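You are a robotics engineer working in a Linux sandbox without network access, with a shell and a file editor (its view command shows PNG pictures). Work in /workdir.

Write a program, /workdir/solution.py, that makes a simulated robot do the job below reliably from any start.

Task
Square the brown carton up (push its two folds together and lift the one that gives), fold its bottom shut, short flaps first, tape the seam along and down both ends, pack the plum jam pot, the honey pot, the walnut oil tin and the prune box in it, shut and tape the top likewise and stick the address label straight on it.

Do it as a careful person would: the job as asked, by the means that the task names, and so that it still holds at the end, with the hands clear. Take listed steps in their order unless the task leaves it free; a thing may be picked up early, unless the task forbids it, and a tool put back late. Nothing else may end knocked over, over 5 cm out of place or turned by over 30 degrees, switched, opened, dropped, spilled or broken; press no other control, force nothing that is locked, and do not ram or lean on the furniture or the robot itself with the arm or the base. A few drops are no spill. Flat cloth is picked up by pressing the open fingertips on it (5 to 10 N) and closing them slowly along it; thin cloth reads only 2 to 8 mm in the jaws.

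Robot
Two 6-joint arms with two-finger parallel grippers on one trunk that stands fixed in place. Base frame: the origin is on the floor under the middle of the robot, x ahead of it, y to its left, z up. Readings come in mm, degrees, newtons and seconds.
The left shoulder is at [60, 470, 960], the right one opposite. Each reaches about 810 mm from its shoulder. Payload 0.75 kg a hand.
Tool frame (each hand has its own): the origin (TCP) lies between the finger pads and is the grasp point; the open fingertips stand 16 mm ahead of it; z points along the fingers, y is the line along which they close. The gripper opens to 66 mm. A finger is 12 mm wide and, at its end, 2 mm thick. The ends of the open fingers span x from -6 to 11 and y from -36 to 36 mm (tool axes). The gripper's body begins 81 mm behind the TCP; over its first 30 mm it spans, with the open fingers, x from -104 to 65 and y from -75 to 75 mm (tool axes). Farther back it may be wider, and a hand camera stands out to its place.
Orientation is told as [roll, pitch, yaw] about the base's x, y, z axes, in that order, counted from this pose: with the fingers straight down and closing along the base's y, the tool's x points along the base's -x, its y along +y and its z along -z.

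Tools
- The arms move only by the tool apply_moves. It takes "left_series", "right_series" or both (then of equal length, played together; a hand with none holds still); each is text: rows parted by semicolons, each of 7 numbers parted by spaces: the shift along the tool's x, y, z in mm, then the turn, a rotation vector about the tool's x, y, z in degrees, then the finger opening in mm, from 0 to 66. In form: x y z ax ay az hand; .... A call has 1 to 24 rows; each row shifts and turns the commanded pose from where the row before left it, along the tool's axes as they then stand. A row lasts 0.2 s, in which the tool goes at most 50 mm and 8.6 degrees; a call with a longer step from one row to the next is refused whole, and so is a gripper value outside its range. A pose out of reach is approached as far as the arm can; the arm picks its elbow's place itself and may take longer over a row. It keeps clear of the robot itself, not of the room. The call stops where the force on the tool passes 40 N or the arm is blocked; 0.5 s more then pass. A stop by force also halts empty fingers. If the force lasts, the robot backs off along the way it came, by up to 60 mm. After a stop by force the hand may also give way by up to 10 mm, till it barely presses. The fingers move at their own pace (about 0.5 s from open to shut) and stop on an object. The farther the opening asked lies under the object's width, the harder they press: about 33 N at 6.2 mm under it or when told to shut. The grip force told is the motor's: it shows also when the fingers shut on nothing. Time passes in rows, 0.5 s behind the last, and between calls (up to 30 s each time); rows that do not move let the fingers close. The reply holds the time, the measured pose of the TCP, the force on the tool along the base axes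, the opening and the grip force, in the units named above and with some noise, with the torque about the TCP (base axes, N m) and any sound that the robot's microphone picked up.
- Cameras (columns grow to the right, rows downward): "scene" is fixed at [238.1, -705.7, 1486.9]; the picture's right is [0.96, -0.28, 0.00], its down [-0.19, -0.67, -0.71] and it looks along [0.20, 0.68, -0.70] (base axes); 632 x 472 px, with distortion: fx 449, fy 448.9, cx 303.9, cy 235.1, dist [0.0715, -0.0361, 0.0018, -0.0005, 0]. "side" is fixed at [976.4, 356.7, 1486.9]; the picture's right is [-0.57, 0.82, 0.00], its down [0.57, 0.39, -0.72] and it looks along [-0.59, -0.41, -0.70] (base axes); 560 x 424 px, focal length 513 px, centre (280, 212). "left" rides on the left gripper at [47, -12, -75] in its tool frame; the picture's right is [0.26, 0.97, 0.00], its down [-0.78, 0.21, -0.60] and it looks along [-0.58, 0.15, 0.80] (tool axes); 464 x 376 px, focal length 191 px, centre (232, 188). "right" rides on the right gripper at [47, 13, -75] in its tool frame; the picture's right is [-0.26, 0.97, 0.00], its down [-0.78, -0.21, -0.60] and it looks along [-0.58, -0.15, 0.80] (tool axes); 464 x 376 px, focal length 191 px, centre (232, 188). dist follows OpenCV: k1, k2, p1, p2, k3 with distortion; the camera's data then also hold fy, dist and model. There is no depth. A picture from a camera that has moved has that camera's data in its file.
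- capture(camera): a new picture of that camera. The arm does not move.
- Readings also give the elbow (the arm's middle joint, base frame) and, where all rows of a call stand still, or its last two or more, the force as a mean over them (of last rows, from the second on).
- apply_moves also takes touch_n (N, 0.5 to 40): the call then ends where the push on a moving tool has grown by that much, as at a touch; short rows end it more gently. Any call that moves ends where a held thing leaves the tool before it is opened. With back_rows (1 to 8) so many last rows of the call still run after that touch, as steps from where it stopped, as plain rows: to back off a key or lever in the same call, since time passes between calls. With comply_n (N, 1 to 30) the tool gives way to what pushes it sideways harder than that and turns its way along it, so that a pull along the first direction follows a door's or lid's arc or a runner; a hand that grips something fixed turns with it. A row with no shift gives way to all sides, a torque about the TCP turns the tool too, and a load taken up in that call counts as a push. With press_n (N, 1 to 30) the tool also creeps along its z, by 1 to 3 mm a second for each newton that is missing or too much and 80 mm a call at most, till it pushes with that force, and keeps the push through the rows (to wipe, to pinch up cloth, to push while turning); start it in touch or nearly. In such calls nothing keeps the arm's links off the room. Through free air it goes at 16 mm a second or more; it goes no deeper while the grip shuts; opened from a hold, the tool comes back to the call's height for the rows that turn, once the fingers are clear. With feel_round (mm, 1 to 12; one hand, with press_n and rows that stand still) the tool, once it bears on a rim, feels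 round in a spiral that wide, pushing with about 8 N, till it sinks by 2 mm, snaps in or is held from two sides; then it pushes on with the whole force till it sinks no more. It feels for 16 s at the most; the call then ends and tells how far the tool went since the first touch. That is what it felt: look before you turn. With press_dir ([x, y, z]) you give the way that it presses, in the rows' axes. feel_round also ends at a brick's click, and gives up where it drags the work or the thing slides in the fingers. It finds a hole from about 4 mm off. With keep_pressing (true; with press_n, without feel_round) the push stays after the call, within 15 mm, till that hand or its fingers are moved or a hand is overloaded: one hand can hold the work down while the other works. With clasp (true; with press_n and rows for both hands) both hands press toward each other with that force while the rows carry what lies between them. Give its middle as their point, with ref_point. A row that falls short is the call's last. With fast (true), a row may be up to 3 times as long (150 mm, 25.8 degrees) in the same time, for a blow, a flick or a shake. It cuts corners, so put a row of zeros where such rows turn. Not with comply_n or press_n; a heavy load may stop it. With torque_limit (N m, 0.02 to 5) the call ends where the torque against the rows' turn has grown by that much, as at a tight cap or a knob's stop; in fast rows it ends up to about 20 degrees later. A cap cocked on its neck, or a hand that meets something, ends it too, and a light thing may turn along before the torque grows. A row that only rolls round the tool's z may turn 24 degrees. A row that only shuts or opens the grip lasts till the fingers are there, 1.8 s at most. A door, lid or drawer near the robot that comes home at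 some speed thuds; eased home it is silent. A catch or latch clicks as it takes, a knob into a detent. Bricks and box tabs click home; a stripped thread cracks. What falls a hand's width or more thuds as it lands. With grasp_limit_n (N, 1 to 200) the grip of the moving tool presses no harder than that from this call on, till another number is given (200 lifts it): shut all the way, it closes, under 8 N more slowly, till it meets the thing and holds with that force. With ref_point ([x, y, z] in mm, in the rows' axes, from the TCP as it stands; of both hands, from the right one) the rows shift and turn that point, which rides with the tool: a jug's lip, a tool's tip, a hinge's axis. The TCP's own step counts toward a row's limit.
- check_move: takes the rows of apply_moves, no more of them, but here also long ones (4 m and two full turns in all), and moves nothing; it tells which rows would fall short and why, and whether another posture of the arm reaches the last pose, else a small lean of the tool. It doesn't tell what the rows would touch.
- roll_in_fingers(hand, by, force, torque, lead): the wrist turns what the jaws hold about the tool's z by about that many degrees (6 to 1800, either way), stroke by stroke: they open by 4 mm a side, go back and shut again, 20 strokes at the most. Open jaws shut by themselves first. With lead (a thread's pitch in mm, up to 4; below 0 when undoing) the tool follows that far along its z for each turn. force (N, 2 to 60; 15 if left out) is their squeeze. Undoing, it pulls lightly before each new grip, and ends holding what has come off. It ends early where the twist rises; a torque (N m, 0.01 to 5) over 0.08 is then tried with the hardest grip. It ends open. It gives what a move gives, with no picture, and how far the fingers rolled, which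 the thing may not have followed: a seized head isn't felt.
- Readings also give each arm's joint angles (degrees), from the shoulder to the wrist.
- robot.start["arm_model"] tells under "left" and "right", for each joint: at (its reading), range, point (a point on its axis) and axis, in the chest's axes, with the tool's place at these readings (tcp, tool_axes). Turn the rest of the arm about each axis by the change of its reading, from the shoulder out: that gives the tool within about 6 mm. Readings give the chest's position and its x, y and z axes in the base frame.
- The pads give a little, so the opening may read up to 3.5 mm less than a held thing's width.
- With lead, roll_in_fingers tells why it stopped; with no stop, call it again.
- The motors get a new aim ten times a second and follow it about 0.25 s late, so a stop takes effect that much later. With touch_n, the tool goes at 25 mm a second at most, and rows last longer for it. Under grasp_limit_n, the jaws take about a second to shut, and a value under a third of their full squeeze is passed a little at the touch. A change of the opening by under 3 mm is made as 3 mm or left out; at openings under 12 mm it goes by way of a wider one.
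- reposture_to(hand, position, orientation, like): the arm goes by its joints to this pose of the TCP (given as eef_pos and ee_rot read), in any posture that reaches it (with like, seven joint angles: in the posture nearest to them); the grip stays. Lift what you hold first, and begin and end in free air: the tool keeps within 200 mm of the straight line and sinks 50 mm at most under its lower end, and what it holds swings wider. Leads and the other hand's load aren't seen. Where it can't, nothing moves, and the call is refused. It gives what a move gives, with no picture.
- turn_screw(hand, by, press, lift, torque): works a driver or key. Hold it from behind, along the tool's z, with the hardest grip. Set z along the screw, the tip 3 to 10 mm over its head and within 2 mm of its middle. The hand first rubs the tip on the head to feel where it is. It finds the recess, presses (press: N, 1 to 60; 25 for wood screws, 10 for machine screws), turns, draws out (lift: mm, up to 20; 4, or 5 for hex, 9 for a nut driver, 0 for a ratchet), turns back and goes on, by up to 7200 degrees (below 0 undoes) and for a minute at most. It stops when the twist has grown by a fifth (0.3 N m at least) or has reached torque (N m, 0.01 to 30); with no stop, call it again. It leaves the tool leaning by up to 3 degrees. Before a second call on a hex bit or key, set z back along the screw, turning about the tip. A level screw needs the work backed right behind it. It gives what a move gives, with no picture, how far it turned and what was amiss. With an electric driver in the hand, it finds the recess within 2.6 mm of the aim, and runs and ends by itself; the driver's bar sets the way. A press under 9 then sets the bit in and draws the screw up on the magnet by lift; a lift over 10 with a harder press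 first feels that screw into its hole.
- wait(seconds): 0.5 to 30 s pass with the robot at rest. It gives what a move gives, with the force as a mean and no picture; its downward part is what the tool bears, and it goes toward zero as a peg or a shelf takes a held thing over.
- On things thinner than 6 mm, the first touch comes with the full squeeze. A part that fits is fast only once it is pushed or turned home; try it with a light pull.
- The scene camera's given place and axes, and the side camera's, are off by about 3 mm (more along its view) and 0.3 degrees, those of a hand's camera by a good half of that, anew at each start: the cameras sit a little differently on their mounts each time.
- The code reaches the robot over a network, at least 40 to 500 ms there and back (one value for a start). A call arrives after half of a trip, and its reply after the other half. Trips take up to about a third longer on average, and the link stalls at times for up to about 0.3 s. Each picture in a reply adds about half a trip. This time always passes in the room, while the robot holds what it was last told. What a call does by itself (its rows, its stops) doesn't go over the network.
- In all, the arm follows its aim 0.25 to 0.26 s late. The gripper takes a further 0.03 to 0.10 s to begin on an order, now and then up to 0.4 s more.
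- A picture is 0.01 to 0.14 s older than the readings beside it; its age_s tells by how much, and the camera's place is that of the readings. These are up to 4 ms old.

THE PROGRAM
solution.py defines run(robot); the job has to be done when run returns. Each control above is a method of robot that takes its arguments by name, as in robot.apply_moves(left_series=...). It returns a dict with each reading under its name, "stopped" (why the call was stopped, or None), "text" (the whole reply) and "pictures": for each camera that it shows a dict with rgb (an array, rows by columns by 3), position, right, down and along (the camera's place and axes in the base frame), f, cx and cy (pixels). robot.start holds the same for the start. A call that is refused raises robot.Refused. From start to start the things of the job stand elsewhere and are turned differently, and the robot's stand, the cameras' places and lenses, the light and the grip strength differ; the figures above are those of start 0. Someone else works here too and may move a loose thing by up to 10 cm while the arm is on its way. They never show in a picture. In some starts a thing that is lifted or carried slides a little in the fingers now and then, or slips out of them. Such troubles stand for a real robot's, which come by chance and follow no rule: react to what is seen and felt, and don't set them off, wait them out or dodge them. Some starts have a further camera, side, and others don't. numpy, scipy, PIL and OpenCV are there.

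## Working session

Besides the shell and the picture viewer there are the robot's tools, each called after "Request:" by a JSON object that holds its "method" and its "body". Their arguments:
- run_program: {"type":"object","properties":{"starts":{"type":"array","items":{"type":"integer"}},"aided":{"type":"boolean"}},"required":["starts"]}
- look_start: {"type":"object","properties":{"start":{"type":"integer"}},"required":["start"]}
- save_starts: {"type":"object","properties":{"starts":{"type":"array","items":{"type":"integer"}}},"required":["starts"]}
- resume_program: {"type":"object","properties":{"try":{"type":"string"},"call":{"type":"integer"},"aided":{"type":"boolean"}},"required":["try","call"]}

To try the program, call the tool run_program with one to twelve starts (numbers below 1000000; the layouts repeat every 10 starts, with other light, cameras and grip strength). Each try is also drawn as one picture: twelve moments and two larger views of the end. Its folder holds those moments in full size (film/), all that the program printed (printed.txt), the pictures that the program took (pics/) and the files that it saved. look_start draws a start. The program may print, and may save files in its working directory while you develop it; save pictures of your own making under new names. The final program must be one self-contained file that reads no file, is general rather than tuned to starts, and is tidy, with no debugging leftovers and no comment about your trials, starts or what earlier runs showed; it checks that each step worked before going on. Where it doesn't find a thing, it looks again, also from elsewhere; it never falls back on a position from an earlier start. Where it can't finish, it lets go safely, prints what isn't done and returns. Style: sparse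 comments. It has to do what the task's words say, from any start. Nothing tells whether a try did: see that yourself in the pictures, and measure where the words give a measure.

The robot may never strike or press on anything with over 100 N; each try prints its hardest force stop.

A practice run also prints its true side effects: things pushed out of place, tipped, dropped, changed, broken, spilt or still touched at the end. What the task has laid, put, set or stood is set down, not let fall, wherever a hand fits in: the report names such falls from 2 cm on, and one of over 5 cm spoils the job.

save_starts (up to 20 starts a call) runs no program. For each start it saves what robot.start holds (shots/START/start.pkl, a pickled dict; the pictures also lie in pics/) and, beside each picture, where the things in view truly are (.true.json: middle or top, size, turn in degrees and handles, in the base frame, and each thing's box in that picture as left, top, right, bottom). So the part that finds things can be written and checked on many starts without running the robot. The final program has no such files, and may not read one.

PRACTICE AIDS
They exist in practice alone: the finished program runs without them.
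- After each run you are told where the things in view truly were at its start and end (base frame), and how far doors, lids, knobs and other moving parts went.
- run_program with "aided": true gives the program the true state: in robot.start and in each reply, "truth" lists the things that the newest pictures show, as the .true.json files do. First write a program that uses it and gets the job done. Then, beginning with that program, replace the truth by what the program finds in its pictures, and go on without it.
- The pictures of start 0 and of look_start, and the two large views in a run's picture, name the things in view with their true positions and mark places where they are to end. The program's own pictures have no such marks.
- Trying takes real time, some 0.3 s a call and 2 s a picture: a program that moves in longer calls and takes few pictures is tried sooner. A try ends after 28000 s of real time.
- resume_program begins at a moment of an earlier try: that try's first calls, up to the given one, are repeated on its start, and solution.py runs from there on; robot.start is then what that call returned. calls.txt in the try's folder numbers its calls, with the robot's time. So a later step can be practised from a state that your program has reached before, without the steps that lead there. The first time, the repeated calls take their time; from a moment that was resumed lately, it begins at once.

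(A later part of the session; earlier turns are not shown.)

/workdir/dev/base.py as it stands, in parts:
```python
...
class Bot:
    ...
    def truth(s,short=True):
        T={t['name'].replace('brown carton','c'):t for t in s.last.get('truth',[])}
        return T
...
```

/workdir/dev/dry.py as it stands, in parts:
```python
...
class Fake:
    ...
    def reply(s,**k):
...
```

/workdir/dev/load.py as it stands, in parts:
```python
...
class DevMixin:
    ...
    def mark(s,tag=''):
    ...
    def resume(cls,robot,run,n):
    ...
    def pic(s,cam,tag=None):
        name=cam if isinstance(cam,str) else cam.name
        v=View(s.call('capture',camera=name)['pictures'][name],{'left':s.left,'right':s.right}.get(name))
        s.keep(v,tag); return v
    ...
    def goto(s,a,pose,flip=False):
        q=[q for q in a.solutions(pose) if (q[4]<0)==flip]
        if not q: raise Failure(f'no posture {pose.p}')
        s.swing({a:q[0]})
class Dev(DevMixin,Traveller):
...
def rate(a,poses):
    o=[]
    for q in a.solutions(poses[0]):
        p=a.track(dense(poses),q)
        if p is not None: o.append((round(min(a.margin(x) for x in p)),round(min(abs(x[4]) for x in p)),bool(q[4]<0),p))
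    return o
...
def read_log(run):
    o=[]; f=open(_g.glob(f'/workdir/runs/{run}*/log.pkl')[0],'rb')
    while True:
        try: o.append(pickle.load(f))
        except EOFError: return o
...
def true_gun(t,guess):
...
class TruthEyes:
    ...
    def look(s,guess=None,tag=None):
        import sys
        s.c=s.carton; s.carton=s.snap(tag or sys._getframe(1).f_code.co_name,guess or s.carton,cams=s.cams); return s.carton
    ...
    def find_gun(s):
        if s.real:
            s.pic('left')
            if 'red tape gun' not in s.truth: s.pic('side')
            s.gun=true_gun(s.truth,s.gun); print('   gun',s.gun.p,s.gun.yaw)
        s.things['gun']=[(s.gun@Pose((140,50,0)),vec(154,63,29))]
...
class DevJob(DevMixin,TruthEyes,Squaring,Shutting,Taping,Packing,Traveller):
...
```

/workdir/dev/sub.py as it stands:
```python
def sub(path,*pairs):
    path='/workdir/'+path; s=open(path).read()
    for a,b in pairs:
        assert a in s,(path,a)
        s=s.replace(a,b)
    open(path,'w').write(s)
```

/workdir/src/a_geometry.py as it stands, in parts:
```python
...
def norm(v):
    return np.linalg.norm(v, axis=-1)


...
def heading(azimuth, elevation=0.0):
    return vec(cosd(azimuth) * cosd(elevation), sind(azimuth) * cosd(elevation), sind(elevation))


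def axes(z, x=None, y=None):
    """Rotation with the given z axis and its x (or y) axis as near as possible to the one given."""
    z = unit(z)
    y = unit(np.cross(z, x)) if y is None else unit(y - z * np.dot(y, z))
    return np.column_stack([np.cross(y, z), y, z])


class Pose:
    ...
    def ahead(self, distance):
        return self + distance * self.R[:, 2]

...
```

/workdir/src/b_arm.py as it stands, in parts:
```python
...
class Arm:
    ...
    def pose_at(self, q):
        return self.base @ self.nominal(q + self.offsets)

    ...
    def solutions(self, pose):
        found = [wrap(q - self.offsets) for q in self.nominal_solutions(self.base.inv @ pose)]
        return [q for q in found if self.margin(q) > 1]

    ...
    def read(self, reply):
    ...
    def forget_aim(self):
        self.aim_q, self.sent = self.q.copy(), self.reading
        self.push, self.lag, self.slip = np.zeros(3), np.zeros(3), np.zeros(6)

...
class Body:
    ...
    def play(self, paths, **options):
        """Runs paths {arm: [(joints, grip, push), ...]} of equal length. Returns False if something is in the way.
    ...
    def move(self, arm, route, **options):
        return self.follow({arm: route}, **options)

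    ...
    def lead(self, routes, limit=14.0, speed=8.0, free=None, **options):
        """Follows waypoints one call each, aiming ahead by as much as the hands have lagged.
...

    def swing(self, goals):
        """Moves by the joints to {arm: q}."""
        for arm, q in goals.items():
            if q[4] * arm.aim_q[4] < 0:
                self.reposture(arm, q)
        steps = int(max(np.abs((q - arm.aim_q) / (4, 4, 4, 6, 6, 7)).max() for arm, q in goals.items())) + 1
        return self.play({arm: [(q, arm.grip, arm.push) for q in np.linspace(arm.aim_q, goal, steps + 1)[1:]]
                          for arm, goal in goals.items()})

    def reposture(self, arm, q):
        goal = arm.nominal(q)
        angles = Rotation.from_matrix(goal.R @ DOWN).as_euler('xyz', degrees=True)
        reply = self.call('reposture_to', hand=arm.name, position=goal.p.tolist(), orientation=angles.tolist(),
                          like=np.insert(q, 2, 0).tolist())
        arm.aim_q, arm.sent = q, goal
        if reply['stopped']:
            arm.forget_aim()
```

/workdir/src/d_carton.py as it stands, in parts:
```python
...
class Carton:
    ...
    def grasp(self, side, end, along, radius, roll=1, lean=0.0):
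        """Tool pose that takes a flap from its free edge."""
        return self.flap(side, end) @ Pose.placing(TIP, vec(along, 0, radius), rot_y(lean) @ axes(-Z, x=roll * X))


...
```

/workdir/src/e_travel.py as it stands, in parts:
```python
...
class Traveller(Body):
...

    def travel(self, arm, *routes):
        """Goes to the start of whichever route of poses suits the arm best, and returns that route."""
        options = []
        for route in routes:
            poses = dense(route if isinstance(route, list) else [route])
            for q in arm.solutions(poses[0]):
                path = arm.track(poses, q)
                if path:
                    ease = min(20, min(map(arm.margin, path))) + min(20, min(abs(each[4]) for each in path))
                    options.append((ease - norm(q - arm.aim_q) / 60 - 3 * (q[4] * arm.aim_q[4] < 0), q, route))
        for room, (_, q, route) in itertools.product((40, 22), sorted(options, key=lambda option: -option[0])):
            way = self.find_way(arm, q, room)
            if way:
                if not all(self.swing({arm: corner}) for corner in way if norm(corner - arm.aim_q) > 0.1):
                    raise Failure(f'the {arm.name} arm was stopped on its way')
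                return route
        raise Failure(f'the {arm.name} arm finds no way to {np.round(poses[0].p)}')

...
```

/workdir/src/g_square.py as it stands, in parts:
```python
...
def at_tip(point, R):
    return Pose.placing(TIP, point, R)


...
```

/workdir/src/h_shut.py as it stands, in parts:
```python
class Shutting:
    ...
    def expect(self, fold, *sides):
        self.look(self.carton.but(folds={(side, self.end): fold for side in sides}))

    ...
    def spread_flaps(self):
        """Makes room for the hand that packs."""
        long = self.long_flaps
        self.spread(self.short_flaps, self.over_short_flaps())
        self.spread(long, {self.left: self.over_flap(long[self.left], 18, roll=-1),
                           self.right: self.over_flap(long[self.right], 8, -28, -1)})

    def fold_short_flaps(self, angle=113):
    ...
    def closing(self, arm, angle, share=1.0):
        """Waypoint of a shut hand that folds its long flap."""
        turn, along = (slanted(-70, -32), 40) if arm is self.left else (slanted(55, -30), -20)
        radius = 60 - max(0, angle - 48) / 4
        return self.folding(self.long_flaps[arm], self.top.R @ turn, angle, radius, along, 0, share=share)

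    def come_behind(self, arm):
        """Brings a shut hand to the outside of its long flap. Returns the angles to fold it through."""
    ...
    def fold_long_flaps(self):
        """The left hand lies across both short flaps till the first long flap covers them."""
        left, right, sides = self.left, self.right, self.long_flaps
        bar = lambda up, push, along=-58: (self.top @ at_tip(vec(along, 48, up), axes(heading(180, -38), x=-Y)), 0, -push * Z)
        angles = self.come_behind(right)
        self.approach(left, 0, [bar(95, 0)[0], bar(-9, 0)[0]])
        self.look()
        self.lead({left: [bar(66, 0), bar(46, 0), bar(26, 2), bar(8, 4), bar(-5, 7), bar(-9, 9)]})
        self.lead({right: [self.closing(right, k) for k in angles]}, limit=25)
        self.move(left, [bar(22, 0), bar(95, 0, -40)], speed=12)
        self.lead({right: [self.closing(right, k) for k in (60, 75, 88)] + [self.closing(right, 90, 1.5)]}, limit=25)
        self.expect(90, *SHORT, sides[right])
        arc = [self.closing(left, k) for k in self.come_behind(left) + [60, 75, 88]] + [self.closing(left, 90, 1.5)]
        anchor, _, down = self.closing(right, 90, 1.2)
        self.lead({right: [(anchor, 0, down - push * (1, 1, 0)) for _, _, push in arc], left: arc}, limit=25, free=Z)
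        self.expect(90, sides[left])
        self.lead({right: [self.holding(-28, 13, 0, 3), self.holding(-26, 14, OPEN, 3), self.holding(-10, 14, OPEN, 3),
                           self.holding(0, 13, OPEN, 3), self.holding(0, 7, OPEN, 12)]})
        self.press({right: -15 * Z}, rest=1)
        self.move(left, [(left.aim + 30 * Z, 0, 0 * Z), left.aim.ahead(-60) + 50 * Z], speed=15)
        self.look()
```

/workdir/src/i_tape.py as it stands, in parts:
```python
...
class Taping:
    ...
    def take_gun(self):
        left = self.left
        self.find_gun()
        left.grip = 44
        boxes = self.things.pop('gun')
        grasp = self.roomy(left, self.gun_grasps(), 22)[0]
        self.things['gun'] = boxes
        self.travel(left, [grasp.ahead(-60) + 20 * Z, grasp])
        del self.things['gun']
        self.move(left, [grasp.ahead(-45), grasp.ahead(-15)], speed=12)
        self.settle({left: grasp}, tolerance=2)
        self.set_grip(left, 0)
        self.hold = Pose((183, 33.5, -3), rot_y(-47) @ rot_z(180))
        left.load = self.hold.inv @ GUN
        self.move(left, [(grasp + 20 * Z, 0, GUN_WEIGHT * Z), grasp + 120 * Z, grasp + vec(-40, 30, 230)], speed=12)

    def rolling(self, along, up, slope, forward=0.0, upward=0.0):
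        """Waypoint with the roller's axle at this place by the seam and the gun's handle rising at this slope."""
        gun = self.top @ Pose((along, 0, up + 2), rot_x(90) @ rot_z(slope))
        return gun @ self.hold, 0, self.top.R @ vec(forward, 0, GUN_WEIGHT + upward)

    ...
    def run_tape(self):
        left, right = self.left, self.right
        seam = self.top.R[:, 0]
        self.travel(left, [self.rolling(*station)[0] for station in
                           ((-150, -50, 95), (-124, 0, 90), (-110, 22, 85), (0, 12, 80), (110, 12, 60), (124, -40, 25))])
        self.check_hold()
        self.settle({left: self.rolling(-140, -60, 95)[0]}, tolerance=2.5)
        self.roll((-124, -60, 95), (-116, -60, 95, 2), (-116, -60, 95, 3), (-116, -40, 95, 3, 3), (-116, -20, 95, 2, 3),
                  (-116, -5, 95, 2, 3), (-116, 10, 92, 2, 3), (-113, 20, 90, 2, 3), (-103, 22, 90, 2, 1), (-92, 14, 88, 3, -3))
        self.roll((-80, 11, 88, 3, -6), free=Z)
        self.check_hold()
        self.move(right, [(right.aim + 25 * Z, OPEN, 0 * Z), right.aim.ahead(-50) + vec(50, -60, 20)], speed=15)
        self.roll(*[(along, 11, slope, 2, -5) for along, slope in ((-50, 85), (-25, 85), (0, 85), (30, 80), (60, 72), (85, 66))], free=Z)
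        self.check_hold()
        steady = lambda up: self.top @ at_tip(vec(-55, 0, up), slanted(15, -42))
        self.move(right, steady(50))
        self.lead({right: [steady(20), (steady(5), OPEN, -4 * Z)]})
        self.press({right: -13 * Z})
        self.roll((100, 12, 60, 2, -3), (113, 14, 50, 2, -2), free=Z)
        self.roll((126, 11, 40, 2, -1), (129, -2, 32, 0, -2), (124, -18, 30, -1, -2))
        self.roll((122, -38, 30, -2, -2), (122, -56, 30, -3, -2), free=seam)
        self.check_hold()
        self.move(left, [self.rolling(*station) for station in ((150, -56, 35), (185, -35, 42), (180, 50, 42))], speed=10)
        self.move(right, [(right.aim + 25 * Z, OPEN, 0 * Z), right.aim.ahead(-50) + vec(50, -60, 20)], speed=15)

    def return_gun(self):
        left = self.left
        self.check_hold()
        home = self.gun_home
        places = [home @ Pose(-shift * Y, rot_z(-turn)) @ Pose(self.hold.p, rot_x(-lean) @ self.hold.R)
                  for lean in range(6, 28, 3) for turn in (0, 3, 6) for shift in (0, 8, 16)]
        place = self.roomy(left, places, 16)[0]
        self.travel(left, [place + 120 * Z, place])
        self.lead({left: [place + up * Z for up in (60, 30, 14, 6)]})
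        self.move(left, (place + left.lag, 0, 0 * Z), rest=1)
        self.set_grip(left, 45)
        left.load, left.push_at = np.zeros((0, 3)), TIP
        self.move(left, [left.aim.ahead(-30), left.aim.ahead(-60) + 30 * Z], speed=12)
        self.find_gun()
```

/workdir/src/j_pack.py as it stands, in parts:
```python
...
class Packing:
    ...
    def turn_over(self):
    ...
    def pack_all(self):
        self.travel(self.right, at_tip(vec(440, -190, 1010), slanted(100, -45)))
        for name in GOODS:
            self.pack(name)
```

View /workdir/tmp/a.png

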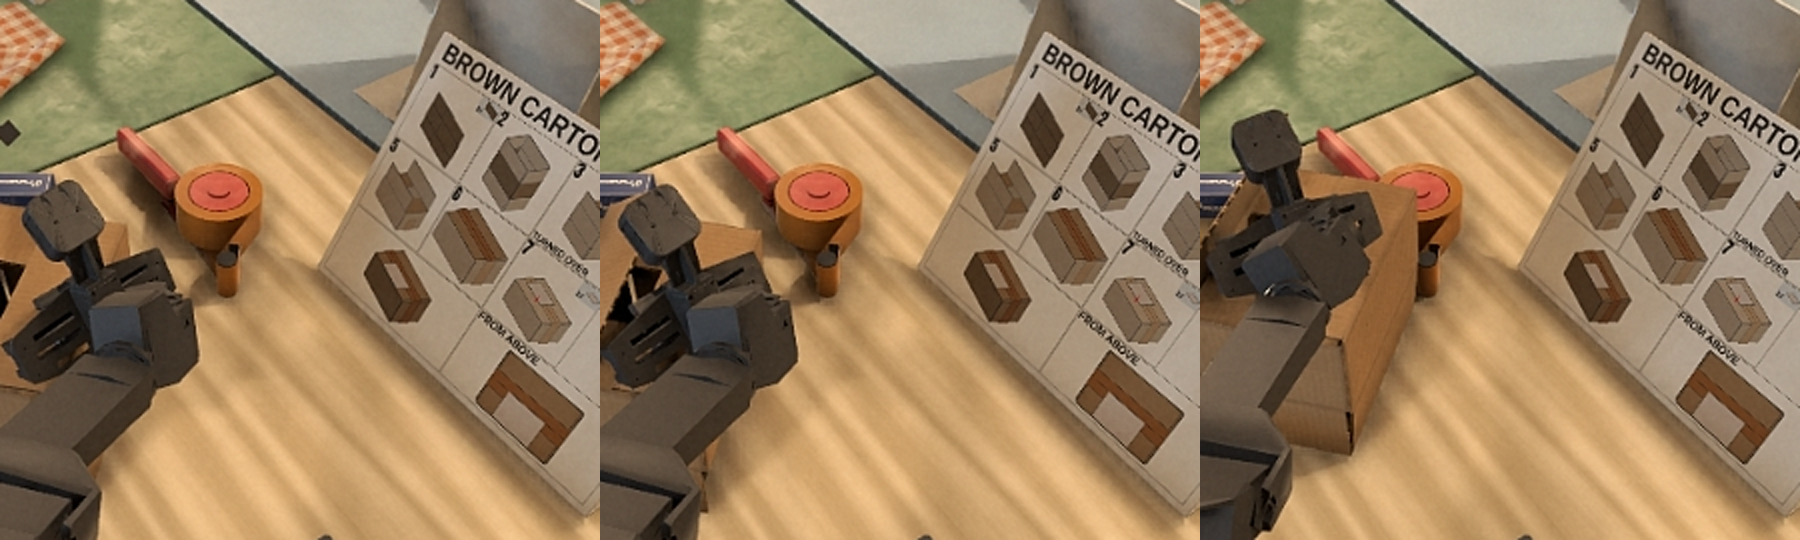

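```bash
cd /workdir && python - <<'E'
exec(open('/workdir/dev/sub.py').read())
sub('src/h_shut.py',('''        self.expect(90, *SHORT, sides[right])
        arc = [self.closing(left, k) for k in self.come_behind(left) + [60, 75, 88]] + [self.closing(left, 90, 1.5)]
        anchor, _, down = self.closing(right, 90, 1.2)
        self.lead({right: [(anchor, 0, down - push * (1, 1, 0)) for _, _, push in arc], left: arc}, limit=25, free=Z)
        self.expect(90, sides[left])
''','''        self.expect(90, *SHORT, sides[right])
        anchor = self.top @ at_tip(vec(-20, -30, 4), axes(heading(55, -42), x=heading(XS)))  # only the pads grip card
        self.move(right, (anchor, 0, -9 * Z))
        arc = [self.closing(left, k) for k in self.come_behind(left) + [60, 75, 88]] + [self.closing(left, 90, 1.5)]
        self.lead({right: [(anchor, 0, -9 * Z - push * (1, 1, 0)) for _, _, push in arc], left: arc}, limit=25, free=Z)
        self.expect(90, sides[left])
        self.move(right, self.closing(right, 88, 0.6))
'''))
E
cat > solution.py <<'E'
exec(open('/workdir/dev/load.py').read())
XS=float(os.environ.get('XS',145))
def run(robot):
    b=DevJob.resume(robot,'066_start3',148)
    b.fold_long_flaps(); b.mark('held')
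    b.take_gun(); b.mark('gun'); b.run_tape(); b.look(); b.mark('taped'); b.return_gun(); b.mark('gun back')
    b.turn_over(); b.mark('turned'); b.spread_flaps(); b.mark('spread'); b.pack_all(); b.mark('packed')
    b.fold_short_flaps(); b.mark('short'); b.fold_long_flaps(); b.mark('held')
    b.take_gun(); b.mark('gun'); b.run_tape(); b.look(); b.mark('taped'); b.return_gun(); b.mark('gun back')
E
for x in 145 -35; do XS=$x python dev/dry.py 3 -a 2>&1| grep -E "fold_long|dry ok|Fail"; done
```

```text
fold_long_flaps     22    62   83   18   40   75   49   27   77   77 
fold_long_flaps     19   111   69   53   30   36   35   28   77   77 
fold_long_flaps     22    72   68   27   24   65   54   26   77   77 
fold_long_flaps     19   103   63   37   20   41   41   30   42   77 
dry ok 357 calls
fold_long_flaps     21    62   83   18   40   75   50   27   77   77 
    b.fold_long_flaps(); b.mark('held')
  File "/workdir/src/h_shut.py", line 114, in fold_long_flaps
    raise Failure(f'the {arm.name} hand cannot reach {np.round(goal.p)}')
<run_path>.Failure: the right hand cannot reach [384.  -7. 932.]
```

```bash
cd /workdir && sed -i 's/heading(XS)/heading(145)/' src/h_shut.py && sed -i '/^XS=/d' solution.py && python - <<'E'
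exec(open('/workdir/dev/sub.py').read())
sub('dev/load.py',('''            s.pic('left')
            if 'red tape gun' not in s.truth: s.pic('side')
''','''            for c in ('left','side','scene'):
                s.pic(c)
                if 'red tape gun' in s.truth: break
'''))
E
python dev/dry.py 3 | tail -1
```

```text
dry ok 357 calls
```

Request:
{"method": "resume_program", "body": {"try": "066_start3", "call": 148, "aided": true}}

```text
start 3: the program crashed; ended at 272 s after 60 calls; force stops 0; side effects: pk carton back bottom is still touched; pk carton front bottom is still touched; picture: runs/068_start3/film.png
truly, at the start (base frame, mm): brown carton middle [473.0, 35.0, 742.0], turned -90.0 degrees; plum jam pot middle [407.0, 255.0, 771.0], turned -152.0 degrees; brown carton inside top [428.0, 35.0, 818.0], turned -90.0 degrees; honey pot middle [384.0, 364.0, 771.0], turned 133.0 degrees; walnut oil tin middle [505.0, 248.0, 770.0], turned 145.0 degrees; prune box middle [498.0, 345.0, 760.0], turned 54.0 degrees; address label middle [410.0, -340.0, 815.0], turned -90.0 degrees; brown carton back bottom flap middle [384.0, -115.0, 751.0], turned to 0.0 degrees (shut 90.0, open 0.0); brown carton left bottom flap middle [388.0, 70.0, 748.0], turned to 0.0 degrees (shut 90.0, open 0.0); brown carton right bottom flap middle [388.0, -150.0, 744.0], turned to -0.0 degrees (shut 90.0, open 0.0); brown carton front bottom flap middle [384.0, 35.0, 742.0], turned to 0.0 degrees (shut 90.0, open 0.0); brown carton left wall middle [473.0, 70.0, 748.0], turned to 2.0 degrees (shut 90.0, open 0.0); brown carton back wall middle [473.0, -115.0, 751.0], turned to 178.0 degrees (shut 90.0, open 0.0); brown carton right wall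 middle [473.0, -150.0, 744.0], turned to 2.0 degrees (shut 90.0, open 0.0); brown carton left top flap middle [558.0, 70.0, 748.0], turned to 0.0 degrees (shut 90.0, open 0.0); red tape gun middle [677.0, 211.0, 769.0], turned -90.0 degrees
truly, at the end (base frame, mm): brown carton middle [323.0, 98.0, 866.0], turned -134.0 degrees; plum jam pot middle [407.0, 255.0, 771.0], turned -152.0 degrees; brown carton inside top [378.0, 44.0, 911.0], turned -134.0 degrees; honey pot middle [384.0, 364.0, 771.0], turned 133.0 degrees; walnut oil tin middle [505.0, 248.0, 770.0], turned 145.0 degrees; prune box middle [498.0, 345.0, 760.0], turned 54.0 degrees; address label middle [410.0, -340.0, 815.0], turned -90.0 degrees; brown carton back bottom flap middle [402.0, 13.0, 917.0], turned to 90.3 degrees (shut 90.0, open 0.0); brown carton front bottom flap middle [351.0, 71.0, 917.0], turned to 90.3 degrees (shut 90.0, open 0.0); brown carton back wall middle [429.0, -14.0, 866.0], turned to 92.6 degrees (shut 90.0, open 0.0); brown carton right bottom flap middle [326.0, -12.0, 913.0], turned to 90.0 degrees (shut 90.0, open 0.0); brown carton back top flap middle [429.0, -14.0, 778.0], turned to 1.0 degrees (shut 90.0, open 0.0); brown carton right wall middle [298.0, -38.0, 866.0], turned to 87.4 degrees (shut 90.0, open 0.0); brown carton right top flap middle [299.0, -38.0, 781.0], turned to 0.6 degrees (shut 90.0, open 0.0); red tape gun middle [677.0, 211.0, 769.0], turned -90.0 degrees; label feeder middle [436.0, -340.0, 777.0], turned -90.0 degrees
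truly, parts that move: brown carton back bottom flap turns from 90 (shut) to 0 (open) degrees: 0 at the start, -38.8 to 90.3 on the way, 90.3 at the end; brown carton left bottom flap turns from 90 (shut) to 0 (open) degrees: 0 at the start, 0 to 96.8 on the way, 90 at the end; brown carton right bottom flap turns from 90 (shut) to 0 (open) degrees: -0 at the start, -0 to 96.1 on the way, 90 at the end; brown carton front bottom flap turns from 90 (shut) to 0 (open) degrees: 0 at the start, -41.3 to 90.3 on the way, 90.3 at the end; brown carton left wall turns from 90 (shut) to 0 (open) degrees: 2 at the start, 2 to 88.8 on the way, 87.4 at the end; brown carton back wall turns from 90 (shut) to 0 (open) degrees: 178 at the start, 91.2 to 178 on the way, 92.6 at the end; brown carton right wall turns from 90 (shut) to 0 (open) degrees: 2 at the start, 2 to 88.8 on the way, 87.4 at the end; brown carton left top flap turns from 90 (shut) to 0 (open) degrees: 0 at the start, -1 to 0 on the way, -0.9 at the end
fold_long_flaps 158 p[377.8  40.5 866.3] az44.6 up[0.0, -0.0, -1.0] sh89 fb=-36 bb=-39 lb=57 rb=57
expect 177 p[374.4  41.5 866.3] az44.7 up[-0.0, -0.0, -1.0] sh87 fb=-36 bb=90 lb=90 rb=90
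expect 195 p[381.3  34.7 866.2] az44.7 up[-0.0, 0.0, -1.0] sh87 fb=90 bt=7 bb=90 lb=90 rb=90
fold_long_flaps 204 p[376.2  41.9 866.2] az45.9 up[0.0, -0.0, -1.0] sh87 fb=90 bb=90 lb=90 rb=90
MARK held 205
Traceback (most recent call last):
  File "solution.py", line 5, in run
    b.take_gun(); b.mark('gun'); b.run_tape(); b.look(); b.mark('taped'); b.return_gun(); b.mark('gun back')
    ~~~~~~~~~~^^
  File "/workdir/src/i_tape.py", line 11, in take_gun
    self.find_gun()
    ~~~~~~~~~~~~~^^
  File "<string>", line 193, in find_gun
  File "<string>", line 151, in true_gun
KeyError: 'red tape gun'
```

```bash
cd /workdir && python - <<'E'
exec(open('/workdir/dev/sub.py').read())
sub('dev/load.py',('''            for c in ('left','side','scene'):
                s.pic(c)
                if 'red tape gun' in s.truth: break
            s.gun=true_gun(s.truth,s.gun); print''','''            s.pic('left')
            if 'red tape gun' in s.truth: s.known['red tape gun']=s.truth['red tape gun']
            s.gun=true_gun(s.known,s.gun); print'''))
E
cat > solution.py <<'E'
exec(open('/workdir/dev/load.py').read())
def run(robot):
    b=DevJob.resume(robot,'068_start3',205)
    b.take_gun(); b.mark('gun'); b.run_tape(); b.look(); b.mark('taped'); b.return_gun(); b.mark('gun back')
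    b.turn_over(); b.mark('turned'); b.spread_flaps(); b.mark('spread'); b.pack_all(); b.mark('packed')
    b.fold_short_flaps(); b.mark('short'); b.fold_long_flaps(); b.mark('held')
    b.take_gun(); b.mark('gun'); b.run_tape(); b.look(); b.mark('taped'); b.return_gun(); b.mark('gun back')
E
python dev/dry.py 3 | tail -1; python - <<'E'
exec(open('/workdir/dev/load.py').read())
b=DevJob.resume(None,'068_start3',205); print(b.gun.p,b.gun_home.p,b.known['red tape gun']); g=true_gun(b.known,b.gun); print(g.p,g.yaw)
E
```

```text
dry ok 303 calls
[626.5  71.  769. ] [626.5  71.  769. ] {'name': 'red tape gun', 'centre': [677.0, 211.0, 769.0], 'size': [307.0, 125.0, 58.0], 'yaw': -90.0, 'tilt': 0, 'foot_top_z': [740.0, 798.0], 'handles': [[660.0, 305.0, 769.0]], 'box': [135, 185, 245, 238]}
[626.5  71.  769. ] 90.0
```

Request:
{"method": "resume_program", "body": {"try": "068_start3", "call": 205, "aided": true}}

```text
start 3: the program crashed; ended at 295 s after 10 calls; force stops 0; side effects: pk carton back bottom is still touched; pk carton front bottom is still touched; pk gun is still touched; picture: runs/069_start3/film.png
truly, at the start (base frame, mm): brown carton middle [473.0, 35.0, 742.0], turned -90.0 degrees; plum jam pot middle [407.0, 255.0, 771.0], turned -152.0 degrees; brown carton inside top [428.0, 35.0, 818.0], turned -90.0 degrees; honey pot middle [384.0, 364.0, 771.0], turned 133.0 degrees; walnut oil tin middle [505.0, 248.0, 770.0], turned 145.0 degrees; prune box middle [498.0, 345.0, 760.0], turned 54.0 degrees; address label middle [410.0, -340.0, 815.0], turned -90.0 degrees; brown carton back bottom flap middle [384.0, -115.0, 751.0], turned to 0.0 degrees (shut 90.0, open 0.0); brown carton left bottom flap middle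 [388.0, 70.0, 748.0], turned to 0.0 degrees (shut 90.0, open 0.0); brown carton right bottom flap middle [388.0, -150.0, 744.0], turned to -0.0 degrees (shut 90.0, open 0.0); brown carton front bottom flap middle [384.0, 35.0, 742.0], turned to 0.0 degrees (shut 90.0, open 0.0); brown carton left wall middle [473.0, 70.0, 748.0], turned to 2.0 degrees (shut 90.0, open 0.0); brown carton back wall middle [473.0, -115.0, 751.0], turned to 178.0 degrees (shut 90.0, open 0.0); brown carton right wall middle [473.0, -150.0, 744.0], turned to 2.0 degrees (shut 90.0, open 0.0); brown carton left top flap middle [558.0, 70.0, 748.0], turned to 0.0 degrees (shut 90.0, open 0.0); red tape gun middle [677.0, 211.0, 769.0], turned -90.0 degrees
truly, at the end (base frame, mm): brown carton middle [324.0, 97.0, 866.0], turned -134.0 degrees; plum jam pot middle [407.0, 255.0, 771.0], turned -152.0 degrees; brown carton inside top [379.0, 44.0, 911.0], turned -134.0 degrees; honey pot middle [384.0, 364.0, 771.0], turned 133.0 degrees; walnut oil tin middle [505.0, 248.0, 770.0], turned 145.0 degrees; prune box middle [498.0, 345.0, 760.0], turned 54.0 degrees; address label middle [410.0, -340.0, 815.0], turned -90.0 degrees; brown carton back bottom flap middle [402.0, 12.0, 917.0], turned to 90.3 degrees (shut 90.0, open 0.0); red tape gun middle [643.0, 244.0, 978.0], turned -86.0 degrees; brown carton front bottom flap middle [351.0, 71.0, 917.0], turned to 90.3 degrees (shut 90.0, open 0.0); brown carton left wall middle [455.0, 122.0, 866.0], turned to 87.4 degrees (shut 90.0, open 0.0); brown carton back wall middle [429.0, -14.0, 866.0], turned to 92.6 degrees (shut 90.0, open 0.0); brown carton right bottom flap middle [326.0, -12.0, 913.0], turned to 90.0 degrees (shut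 90.0, open 0.0); brown carton back top flap middle [429.0, -14.0, 778.0], turned to 1.2 degrees (shut 90.0, open 0.0); brown carton right wall middle [299.0, -39.0, 866.0], turned to 87.4 degrees (shut 90.0, open 0.0); brown carton right top flap middle [299.0, -38.0, 781.0], turned to 0.6 degrees (shut 90.0, open 0.0)
truly, parts that move: brown carton back bottom flap turns from 90 (shut) to 0 (open) degrees: 0 at the start, -38.8 to 90.3 on the way, 90.3 at the end; brown carton left bottom flap turns from 90 (shut) to 0 (open) degrees: 0 at the start, 0 to 96.8 on the way, 90 at the end; brown carton right bottom flap turns from 90 (shut) to 0 (open) degrees: -0 at the start, -0 to 96.1 on the way, 90 at the end; brown carton front bottom flap turns from 90 (shut) to 0 (open) degrees: 0 at the start, -41.3 to 90.3 on the way, 90.3 at the end; brown carton left wall turns from 90 (shut) to 0 (open) degrees: 2 at the start, 2 to 88.8 on the way, 87.4 at the end; brown carton back wall turns from 90 (shut) to 0 (open) degrees: 178 at the start, 91.2 to 178 on the way, 92.6 at the end; brown carton right wall turns from 90 (shut) to 0 (open) degrees: 2 at the start, 2 to 88.8 on the way, 87.4 at the end; brown carton left top flap turns from 90 (shut) to 0 (open) degrees: 0 at the start, -1 to 0 on the way, -0.9 at the end
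   gun [626.5  71.  769. ] 90.0
   roomy take_gun [0, 1, 2, 4] walnut oil tin 35
MARK gun 214
Traceback (most recent call last):
  File "/workdir/src/b_arm.py", line 175, in call
    reply = getattr(self.robot, control)(**arguments)
Refused: it found no way there; nothing moved

During handling of the above exception, another exception occurred:

Traceback (most recent call last):
  File "solution.py", line 4, in run
    b.take_gun(); b.mark('gun'); b.run_tape(); b.look(); b.mark('taped'); b.return_gun(); b.mark('gun back')
                                 ~~~~~~~~~~^^
  File "/workdir/src/i_tape.py", line 36, in run_tape
    self.travel(left, [self.rolling(*station)[0] for station in
    ~~~~~~~~~~~^^^^^^^^^^^^^^^^^^^^^^^^^^^^^^^^^^^^^^^^^^^^^^^^
  File "/workdir/src/e_travel.py", line 91, in travel
    if not all(self.swing({arm: corner}) for corner in way if norm(corner - arm.aim_q) > 0.1):
           ~~~^^^^^^^^^^^^^^^^^^^^^^^^^^^^^^^^^^^^^^^^^^^^^^^^^^^^^^^^^^^^^^^^^^^^^^^^^^^^^^^
  File "/workdir/src/e_travel.py", line 91, in <genexpr>
    if not all(self.swing({arm: corner}) for corner in way if norm(corner - arm.aim_q) > 0.1):
               ~~~~~~~~~~^^^^^^^^^^^^^^^
  File "/workdir/src/b_arm.py", line 277, in swing
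    self.reposture(arm, q)
    ~~~~~~~~~~~~~~^^^^^^^^
  File "/workdir/src/b_arm.py", line 285, in reposture
    reply = self.call('reposture_to', hand=arm.name, position=goal.p.tolist(), orientation=angles.tolist(),
  File "<string>", line 32, in call
  File "/workdir/src/b_arm.py", line 177, in call
    raise Failure(f'{control} was refused: {refusal}')
<run_path>.Failure: reposture_to was refused: it found no way there; nothing moved
```

```bash
cd /workdir && cat > tmp/t.py <<'E'
exec(open('/workdir/dev/load.py').read())
b=DevJob.resume(None,'069_start3',214); L=b.left
print(L.aim_q,L.range.T)
route=[b.rolling(*station)[0] for station in ((-150, -50, 95), (-124, 0, 90), (-110, 22, 85), (0, 12, 80), (110, 12, 60), (124, -40, 25))]
for r in rate(L,route): print(r[:3]); print(np.array(r[3])[::4])
for p in route: print(L.solutions(p))
for n,t,st,arms in read_log('069'): print(n,arms[0][0])
for n,t,st,arms in read_log('045')[::3]: print(n,arms[0][0])
E
python tmp/t.py
```

```text
[   9.    35.5   57.3 -147.2  -65.8  -96.2] [[-175. -104.    2. -175. -105. -175.]
 [ 175.   70.  178.  175.  126.  175.]]
(32, 50, False)
[[ 82.1  27.4  63.3 -35.7  61.4  44.2]
 [ 76.6  20.7  63.6 -27.6  62.   36.9]
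 [ 67.1  12.8  71.4 -15.9  56.6  27.8]
 [ 56.5   8.   79.2  -4.6  51.5  15.2]
 [ 42.9   6.4  83.1  15.3  50.7  -3. ]
 [ 29.    9.6  81.3  33.9  57.3 -18.7]
 [ 17.5  17.3  80.   51.2  65.2 -29.9]
 [  8.9  30.   77.9  66.5  74.8 -36.9]]
[array([ 82.1,  27.4,  63.3, -35.7,  61.4,  44.2]), array([  82.1,   27.4,   63.3,  144.3,  -56.2, -135.8])]
[array([ 76.6,  20.7,  63.6, -27.6,  62. ,  36.9]), array([  76.6,   20.7,   63.6,  152.4,  -56.8, -143.1])]
[array([ 71.9,  16.5,  65.4, -20.3,  60.5,  32.3]), array([  71.9,   16.5,   65.4,  159.7,  -55.3, -147.7])]
[array([53.7,  7.3, 80.5, -1.3, 50.8, 11.5])]
[array([ 22.7,  12.9,  78.3,  40.6,  62.4, -23.5]), array([  22.7,   12.9,   78.3, -139.4,  -57.1,  156.5])]
[array([  5.6,  37.9,  73.9,  72. ,  80.4, -37.2]), array([   5.6,   37.9,   73.9, -108. ,  -75.2,  142.8])]
207 [ 49.9   1.6  78.1 -16.2 -61.8 -71.1]
208 [   7.8   50.7   62.3 -139.6  -51.2 -111.7]
209 [  10.4   59.8   55.1 -139.3  -48.3 -111.1]
210 [  11.2   62.5   52.  -139.7  -48.2 -110. ]
211 [  11.3   62.5   51.7 -140.   -48.2 -109.5]
212 [  11.5   62.6   51.2 -140.4  -48.4 -108.7]
213 [  11.5   62.5   51.2 -140.1  -48.4 -108.2]
214 [   8.8   35.9   57.4 -147.   -65.9  -96.7]
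293 [ 75.5  37.5  44.4 -26.4  69.4  29. ]
299 [ 76.8  34.9  53.3 -33.6  61.9  38.8]
302 [ 77.1  34.6  53.1 -34.2  62.   39.4]
306 [ 75.3  31.1  59.9 -33.   57.9  38.9]
310 [ 74.8  31.3  50.2 -31.   65.6  33.3]
314 [ 71.3  29.5  48.2 -27.9  66.5  28.8]
317 [ 68.8  24.8  55.1 -23.6  63.3  28.3]
321 [ 67.8  23.3  57.4 -22.6  62.   27.8]
326 [ 67.8  23.3  57.4 -22.5  62.   27.8]
```

```bash
cd /workdir && python - <<'E'
exec(open('/workdir/dev/sub.py').read())
s=open('src/b_arm.py').read()
a=s.index('    def swing(self'); b=s.index('    def reposture')
s=s[:a]+'''    def swing(self, arm, goal):
        """Moves by the joints. Rows cannot take the wrist through its straight posture."""
        start = arm.aim_q
        if start[4] * goal[4] < 0:
            before, after = (start + (goal - start) * np.clip((bend * np.sign(goal[4]) - start[4]) / (goal[4] - start[4]), 0, 1)
                             for bend in (-12, 12))
            if not (self.swing(arm, before) and self.reposture(arm, after)):
                return False
        steps = int(np.ceil(np.abs((goal - arm.aim_q) / (4, 4, 4, 6, 6, 7)).max() - 0.01))
        return self.play({arm: [(q, arm.grip, arm.push) for q in np.linspace(arm.aim_q, goal, steps + 1)[1:]]})

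'''+s[b:]
s=s.replace('''        if reply['stopped']:
            arm.forget_aim()
''','''        if reply['stopped']:
            arm.forget_aim()
        return not reply['stopped']
''')
open('src/b_arm.py','w').write(s)
sub('src/e_travel.py',("def travel(self, arm, *routes):","def travel(self, arm, *routes, wrist=0):"),
('''                if path:
''','''                if path and wrist * q[4] >= 0:
'''),
("if not all(self.swing({arm: corner}) for corner in way if norm(corner - arm.aim_q) > 0.1):","if not all(self.swing(arm, corner) for corner in way):"))
sub('src/i_tape.py',("self.travel(left, [grasp.ahead(-60) + 20 * Z, grasp])","self.travel(left, [grasp.ahead(-60) + 20 * Z, grasp], wrist=1)"),
("(110, 12, 60), (124, -40, 25))])","(110, 12, 60), (124, -40, 25))], wrist=1)"),
("self.travel(left, [place + 120 * Z, place])","self.travel(left, [place + 120 * Z, place], wrist=1)"))
sub('dev/load.py',("s.swing({a:q[0]})","s.swing(a,q[0])"))
E
python dev/dry.py 3 | tail -1
```

```text
dry ok 307 calls
```

Request:
{"method": "resume_program", "body": {"try": "068_start3", "call": 205, "aided": true}}

```text
start 3: the program crashed; ended at 300 s after 19 calls; force stops 4, the hardest at 40 N; side effects: pk carton back bottom is still touched; pk carton front bottom is still touched; pk gun is still touched; pk gun does not stay where it was left; picture: runs/070_start3/film.png
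truly, at the start (base frame, mm): brown carton middle [473.0, 35.0, 742.0], turned -90.0 degrees; plum jam pot middle [407.0, 255.0, 771.0], turned -152.0 degrees; brown carton inside top [428.0, 35.0, 818.0], turned -90.0 degrees; honey pot middle [384.0, 364.0, 771.0], turned 133.0 degrees; walnut oil tin middle [505.0, 248.0, 770.0], turned 145.0 degrees; prune box middle [498.0, 345.0, 760.0], turned 54.0 degrees; address label middle [410.0, -340.0, 815.0], turned -90.0 degrees; brown carton back bottom flap middle [384.0, -115.0, 751.0], turned to 0.0 degrees (shut 90.0, open 0.0); brown carton left bottom flap middle [388.0, 70.0, 748.0], turned to 0.0 degrees (shut 90.0, open 0.0); brown carton right bottom flap middle [388.0, -150.0, 744.0], turned to -0.0 degrees (shut 90.0, open 0.0); brown carton front bottom flap middle [384.0, 35.0, 742.0], turned to 0.0 degrees (shut 90.0, open 0.0); brown carton left wall middle [473.0, 70.0, 748.0], turned to 2.0 degrees (shut 90.0, open 0.0); brown carton back wall middle [473.0, -115.0, 751.0], turned to 178.0 degrees (shut 90.0, open 0.0); brown carton right wall middle [473.0, -150.0, 744.0], turned to 2.0 degrees (shut 90.0, open 0.0); brown carton left top flap middle [558.0, 70.0, 748.0], turned to 0.0 degrees (shut 90.0, open 0.0); red tape gun middle [677.0, 211.0, 769.0], turned -90.0 degrees
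truly, at the end (base frame, mm): brown carton middle [324.0, 97.0, 866.0], turned -134.0 degrees; plum jam pot middle [407.0, 255.0, 771.0], turned -152.0 degrees; brown carton inside top [379.0, 43.0, 911.0], turned -134.0 degrees; honey pot middle [384.0, 364.0, 771.0], turned 133.0 degrees; walnut oil tin middle [505.0, 248.0, 770.0], turned 145.0 degrees; prune box middle [498.0, 345.0, 760.0], turned 54.0 degrees; address label middle [410.0, -340.0, 815.0], turned -90.0 degrees; brown carton back bottom flap middle [403.0, 12.0, 917.0], turned to 90.3 degrees (shut 90.0, open 0.0); red tape gun middle [654.0, 224.0, 792.0], turned -91.0 degrees; brown carton front bottom flap middle [352.0, 70.0, 917.0], turned to 90.3 degrees (shut 90.0, open 0.0); brown carton back wall middle [430.0, -15.0, 866.0], turned to 92.6 degrees (shut 90.0, open 0.0); brown carton right bottom flap middle [327.0, -13.0, 913.0], turned to 90.0 degrees (shut 90.0, open 0.0); brown carton back top flap middle [429.0, -14.0, 778.0], turned to 1.9 degrees (shut 90.0, open 0.0); brown carton right wall middle [299.0, -39.0, 866.0], turned to 87.4 degrees (shut 90.0, open 0.0); brown carton right top flap middle [300.0, -39.0, 781.0], turned to 0.6 degrees (shut 90.0, open 0.0); checked napkin middle [554.0, 655.0, 744.0], its own corners [[523.0, 707.0, 741.0], [403.0, 478.0, 749.0], [592.0, 722.0, 741.0], [720.0, 801.0, 741.0]], 65% lying open
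truly, parts that move: brown carton back bottom flap turns from 90 (shut) to 0 (open) degrees: 0 at the start, 0 to 90.3 on the way, 90.3 at the end; brown carton left bottom flap turns from 90 (shut) to 0 (open) degrees: 0 at the start, 0 to 0 on the way, 0 at the end; brown carton right bottom flap turns from 90 (shut) to 0 (open) degrees: -0 at the start, -0 to 90 on the way, 90 at the end; brown carton front bottom flap turns from 90 (shut) to 0 (open) degrees: 0 at the start, 0 to 90.3 on the way, 90.3 at the end; brown carton left wall turns from 90 (shut) to 0 (open) degrees: 2 at the start, 2 to 2 on the way, 2 at the end; brown carton back wall turns from 90 (shut) to 0 (open) degrees: 178 at the start, 92.6 to 178 on the way, 92.6 at the end; brown carton right wall turns from 90 (shut) to 0 (open) degrees: 2 at the start, 2 to 87.4 on the way, 87.4 at the end; brown carton left top flap turns from 90 (shut) to 0 (open) degrees: 0 at the start, 0 to 0 on the way, 0 at the end
   gun [626.5  71.  769. ] 90.0
   roomy take_gun [0, 1, 2, 4] walnut oil tin 35
  >> 217 stopped in row 9 (left hand): the force on the tool passed its limit a []
  >> 219 stopped in row 3 (left hand): the force on the tool passed its limit a []
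MARK gun 220
  >> 221 stopped in row 2 (left hand): the force on the tool passed its limit a []
  >> 223 stopped in row 3 (left hand): the force on the tool passed its limit a []
Traceback (most recent call last):
  File "solution.py", line 4, in run
    b.take_gun(); b.mark('gun'); b.run_tape(); b.look(); b.mark('taped'); b.return_gun(); b.mark('gun back')
                                 ~~~~~~~~~~^^
  File "/workdir/src/i_tape.py", line 36, in run_tape
    self.travel(left, [self.rolling(*station)[0] for station in
    ~~~~~~~~~~~^^^^^^^^^^^^^^^^^^^^^^^^^^^^^^^^^^^^^^^^^^^^^^^^
  File "/workdir/src/e_travel.py", line 92, in travel
    raise Failure(f'the {arm.name} arm was stopped on its way')
<run_path>.Failure: the left arm was stopped on its way
```

```bash
cd /workdir && python - <<'E'
exec(open('/workdir/dev/load.py').read())
b=DevJob.resume(None,'068_start3',205); L=b.left
for n,t,st,arms in read_log('070'): print(n,round(t),st,arms[0][0],L.pose_at(arms[0][0]).p,'aim',L.pose_at(arms[0][1]).p,arms[0][2],arms[0][4])
for n,t,st,arms in read_log('069'): print(n,round(t),st,arms[0][0],L.pose_at(arms[0][0]).p,'aim',L.pose_at(arms[0][1]).p,arms[0][2],arms[0][4])
for n,t,st,arms in read_log('038')[:20]: print(n,round(t),st,arms[0][0],L.pose_at(arms[0][0]).p,'aim',L.pose_at(arms[0][1]).p,arms[0][2],arms[0][4])
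E
grep -n "stopped" runs/070_start3/calls.txt | tail -3; tail -12 runs/070_start3/calls.txt | cut -c1-250
```

```text
207 274 False [ 64.6   2.1  94.7  82.9 -12.3 -40.7] [ 347.8   -7.2 1201. ] aim [ 348.5   -8.3 1204. ] [-0.1 -4.2 -2.8] 43.9
208 276 False [53.   2.4 82.1 63.1 11.5 -7.6] [ 380.3    6.5 1291.1] aim [ 348.5   -8.3 1204. ] [-4.4  3.1 -3.9] 43.9
209 277 False [50.   1.4 78.1 57.3 18.1  1.5] [ 382.3   21.7 1321. ] aim [ 383.    21.7 1324.3] [ 0.7 -2.9 -3.6] 43.9
210 282 False [11.3 47.2 63.2 41.1 53.4 63.4] [644.7 255.2 867. ] aim [645.  288.3 836.2] [-15.7   2.5   1.2] 43.9
211 283 False [ 8.  50.9 62.1 39.7 56.6 68.6] [643.  289.3 830.2] aim [645.  288.3 836.2] [-12.1   1.4   2.6] 43.9
212 285 False [10.5 59.9 55.2 40.6 53.6 68.8] [653.6 263.2 776.2] aim [656.3 261.8 781.5] [-15.5   2.9   5.1] 43.9
213 286 False [11.2 62.6 51.9 40.4 53.3 69.7] [659.1 255.3 765.7] aim [660. 253. 770.] [-16.9   4.    4.7] 43.9
214 287 False [11.4 62.6 51.5 39.7 53.4 70.7] [659.6 254.2 766.9] aim [660.6 251.4 773. ] [ 0.5  0.4 -0.9] 43.9
215 288 False [11.5 62.5 51.5 39.8 53.4 71. ] [659.6 252.9 768.2] aim [660.9 250.5 775.2] [13.1 -2.8 -9.5] 43.9
216 290 False [11.6 62.2 51.2 39.4 53.8 72.1] [660.1 251.8 772.5] aim [660.9 250.5 775.2] [ 2.2 -0.4 -5.9] 22.8
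217 292 True [11.4 57.8 50.3 35.8 60.5 77.6] [653.8 254.1 817.6] aim [ 620.  283. 1000.] [-3.   0.8 -0.4] 21.8
218 293 False [11.4 57.8 50.4 35.8 60.5 77.6] [653.3 254.1 817. ] aim [653.8 254.1 817.6] [-2.2  0.4 -0.3] 21.8
219 294 True [11.4 57.7 51.8 36.3 58.8 76.3] [653.3 255.1 811.3] aim [ 620.  283. 1000.] [-0.7 -0.7 -1.7] 21.8
220 295 False [11.4 57.7 51.8 36.3 58.8 76.3] [653.3 255.1 811.3] aim [653.3 255.1 811.3] [-0.1  0.2 -1.3] 21.8
221 298 True [10.4 57.4 55.4 36.  60.2 75.7] [636.4 268.  792.5] aim [642.8 283.9 850.7] [-14.    2.6  -1.1] 21.8
222 298 False [10.9 57.4 55.3 35.9 60.1 75.7] [635.3 263.1 792.9] aim [636.4 268.  792.5] [-16.5   3.2  -0.6] 21.8
223 300 True [10.6 57.3 55.6 35.9 59.3 75.2] [638.  266.9 792.5] aim [642.8 283.9 850.7] [ 1.4  0.5 -1.2] 21.8
224 300 False [10.7 57.3 55.6 35.9 59.3 75.2] [637.7 265.8 792.5] aim [638.  266.9 792.5] [ 0.7  0.6 -1. ] 21.8
207 277 False [ 49.9   1.6  78.1 -16.2 -61.8 -71.1] [ 296.1  130.9 1499. ] aim [ 293.6  132.5 1502.7] [ 1.2 -2.7 -3.3] 43.9
208 282 False [   7.8   50.7   62.3 -139.6  -51.2 -111.7] [644.  290.1 832.5] aim [645.  288.3 836.2] [-11.    2.1   2.6] 43.9
209 284 False [  10.4   59.8   55.1 -139.3  -48.3 -111.1] [655. 264. 778.] aim [656.3 261.8 781.5] [-15.8   4.    5.5] 43.9
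210 285 False [  11.2   62.5   52.  -139.7  -48.2 -110. ] [658.4 255.4 766. ] aim [660. 253. 770.] [-16.5   3.8   5.3] 43.9
211 286 False [  11.3   62.5   51.7 -140.   -48.2 -109.5] [659.3 254.7 767.3] aim [661.1 251.3 772.8] [-11.1   2.8   3.3] 43.9
212 287 False [  11.5   62.6   51.2 -140.4  -48.4 -108.7] [659.8 252.9 768.4] aim [661.6 250.1 774.7] [-13.1   3.2   1.1] 43.9
213 289 False [  11.5   62.5   51.2 -140.1  -48.4 -108.2] [660.2 252.2 770. ] aim [661.6 250.1 774.7] [1.4 0.1 0.6] 23.1
214 294 False [   8.8   35.9   57.4 -147.   -65.9  -96.7] [620.2 283.9 996.2] aim [ 620.  283. 1000.] [24.5 -4.5 -4.8] 21.8
272 373 False [ 65.3  -3.8 110.6 -40.9  42.5  56.6] [ 315.6  106.2 1033.8] aim [ 318.   111.7 1040.1] [ 0.9 -1.9 -6.6] 50.3
273 377 False [ 4.3 35.3 72.3 36.5 61.6 69.7] [611.5 330.8 922.4] aim [611.4 340.7 930.1] [-14.6   1.2  -0.4] 50.3
274 378 False [11.5 50.7 62.2 38.2 53.5 71.6] [640.6 259.5 830.3] aim [643.8 273.6 836. ] [-11.9   2.4   3.9] 50.3
275 380 False [13.5 63.1 51.4 38.8 50.6 72.7] [659.2 236.6 761.6] aim [660. 240. 769.] [-17.9   6.8   7. ] 50.3
276 381 False [13.6 63.2 51.3 38.8 50.6 72.8] [658.9 235.5 761.1] aim [660. 240. 769.] [-17.5   6.1   6.8] 50.3
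277 382 False [13.7 63.2 50.9 37.8 51.4 73.3] [657.4 235.4 761.6] aim [660.8 243.2 774.5] [-5.5  2.4 -3.4] 50.3
278 383 False [13.5 62.5 50.5 37.7 52.1 73.5] [660.1 236.2 771.3] aim [662.6 246.4 779.7] [ 5.9 -1.6 -8.2] 50.0
279 384 False [13.4 62.4 50.7 38.1 52.1 73.1] [660.  236.6 771.9] aim [662.5 249.  778.1] [20.4 -4.3 -6.8] 50.3
281 386 False [13.4 61.9 51.2 38.5 51.8 73.5] [660.3 236.2 775.2] aim [662.5 249.  778.1] [15.8 -3.8 -4.7] 25.2
284 391 False [12.4 31.5 65.7 31.7 65.6 84.1] [597.9 258.6 990.2] aim [600. 270. 999.] [21.  -5.4 -6. ] 21.8
288 393 False [12.4 31.5 65.8 31.7 65.6 84.1] [597.6 258.7 989.6] aim [600. 270. 999.] [20.6 -5.  -5.2] 21.8
289 402 False [49.4  5.8 37.2 19.9 26.7 57.3] [ 342.8   95.7 1552.9] aim [ 342.7   95.4 1555.8] [ 2.8 -1.7 -4.3] 21.8
290 406 False [ 83.2  18.3  61.7 -35.3  68.1  43.6] [ 223.1  -64.4 1138.9] aim [ 227.   -60.8 1138.7] [ 0.4  0.9 -0.2] 21.8
291 407 False [ 76.6  33.3  53.2 -33.1  59.5  40.9] [ 290.3 -118.9 1056.1] aim [ 294.  -115.4 1055.4] [-4.3 18.9 -8.5] 21.8
292 408 False [ 76.6  33.5  52.9 -33.1  59.4  40.9] [ 290.6 -120.2 1056.2] aim [ 294.  -115.4 1055.4] [-5.  18.5 -8. ] 21.8
293 409 False [ 76.6  33.5  53.8 -32.9  58.7  40.8] [ 289.5 -120.5 1050.7] aim [ 296.3 -112.1 1054.8] [  4.4 -19.4   0. ] 21.8
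294 410 False [ 76.   32.5  54.7 -32.5  58.6  40.1] [ 293.7 -115.1 1054.7] aim [ 299.5 -108.5 1058. ] [  6.  -26.7  -0.1] 21.8
298 412 False [ 76.   32.2  55.2 -32.5  58.4  40.1] [ 293.3 -114.1 1054.8] aim [ 299.5 -108.5 1058. ] [  5.5 -26.4  -0.2] 21.8
213 286.2 s apply_moves
214 287.2 s apply_moves
215 288.2 s apply_moves
216 289.9 s apply_moves
217 292.2 s apply_moves
218 293.2 s apply_moves
219 294.4 s apply_moves
220 295.1 s apply_moves
221 297.6 s apply_moves
222 298.4 s apply_moves
223 299.6 s apply_moves
224 300.4 s apply_moves
```

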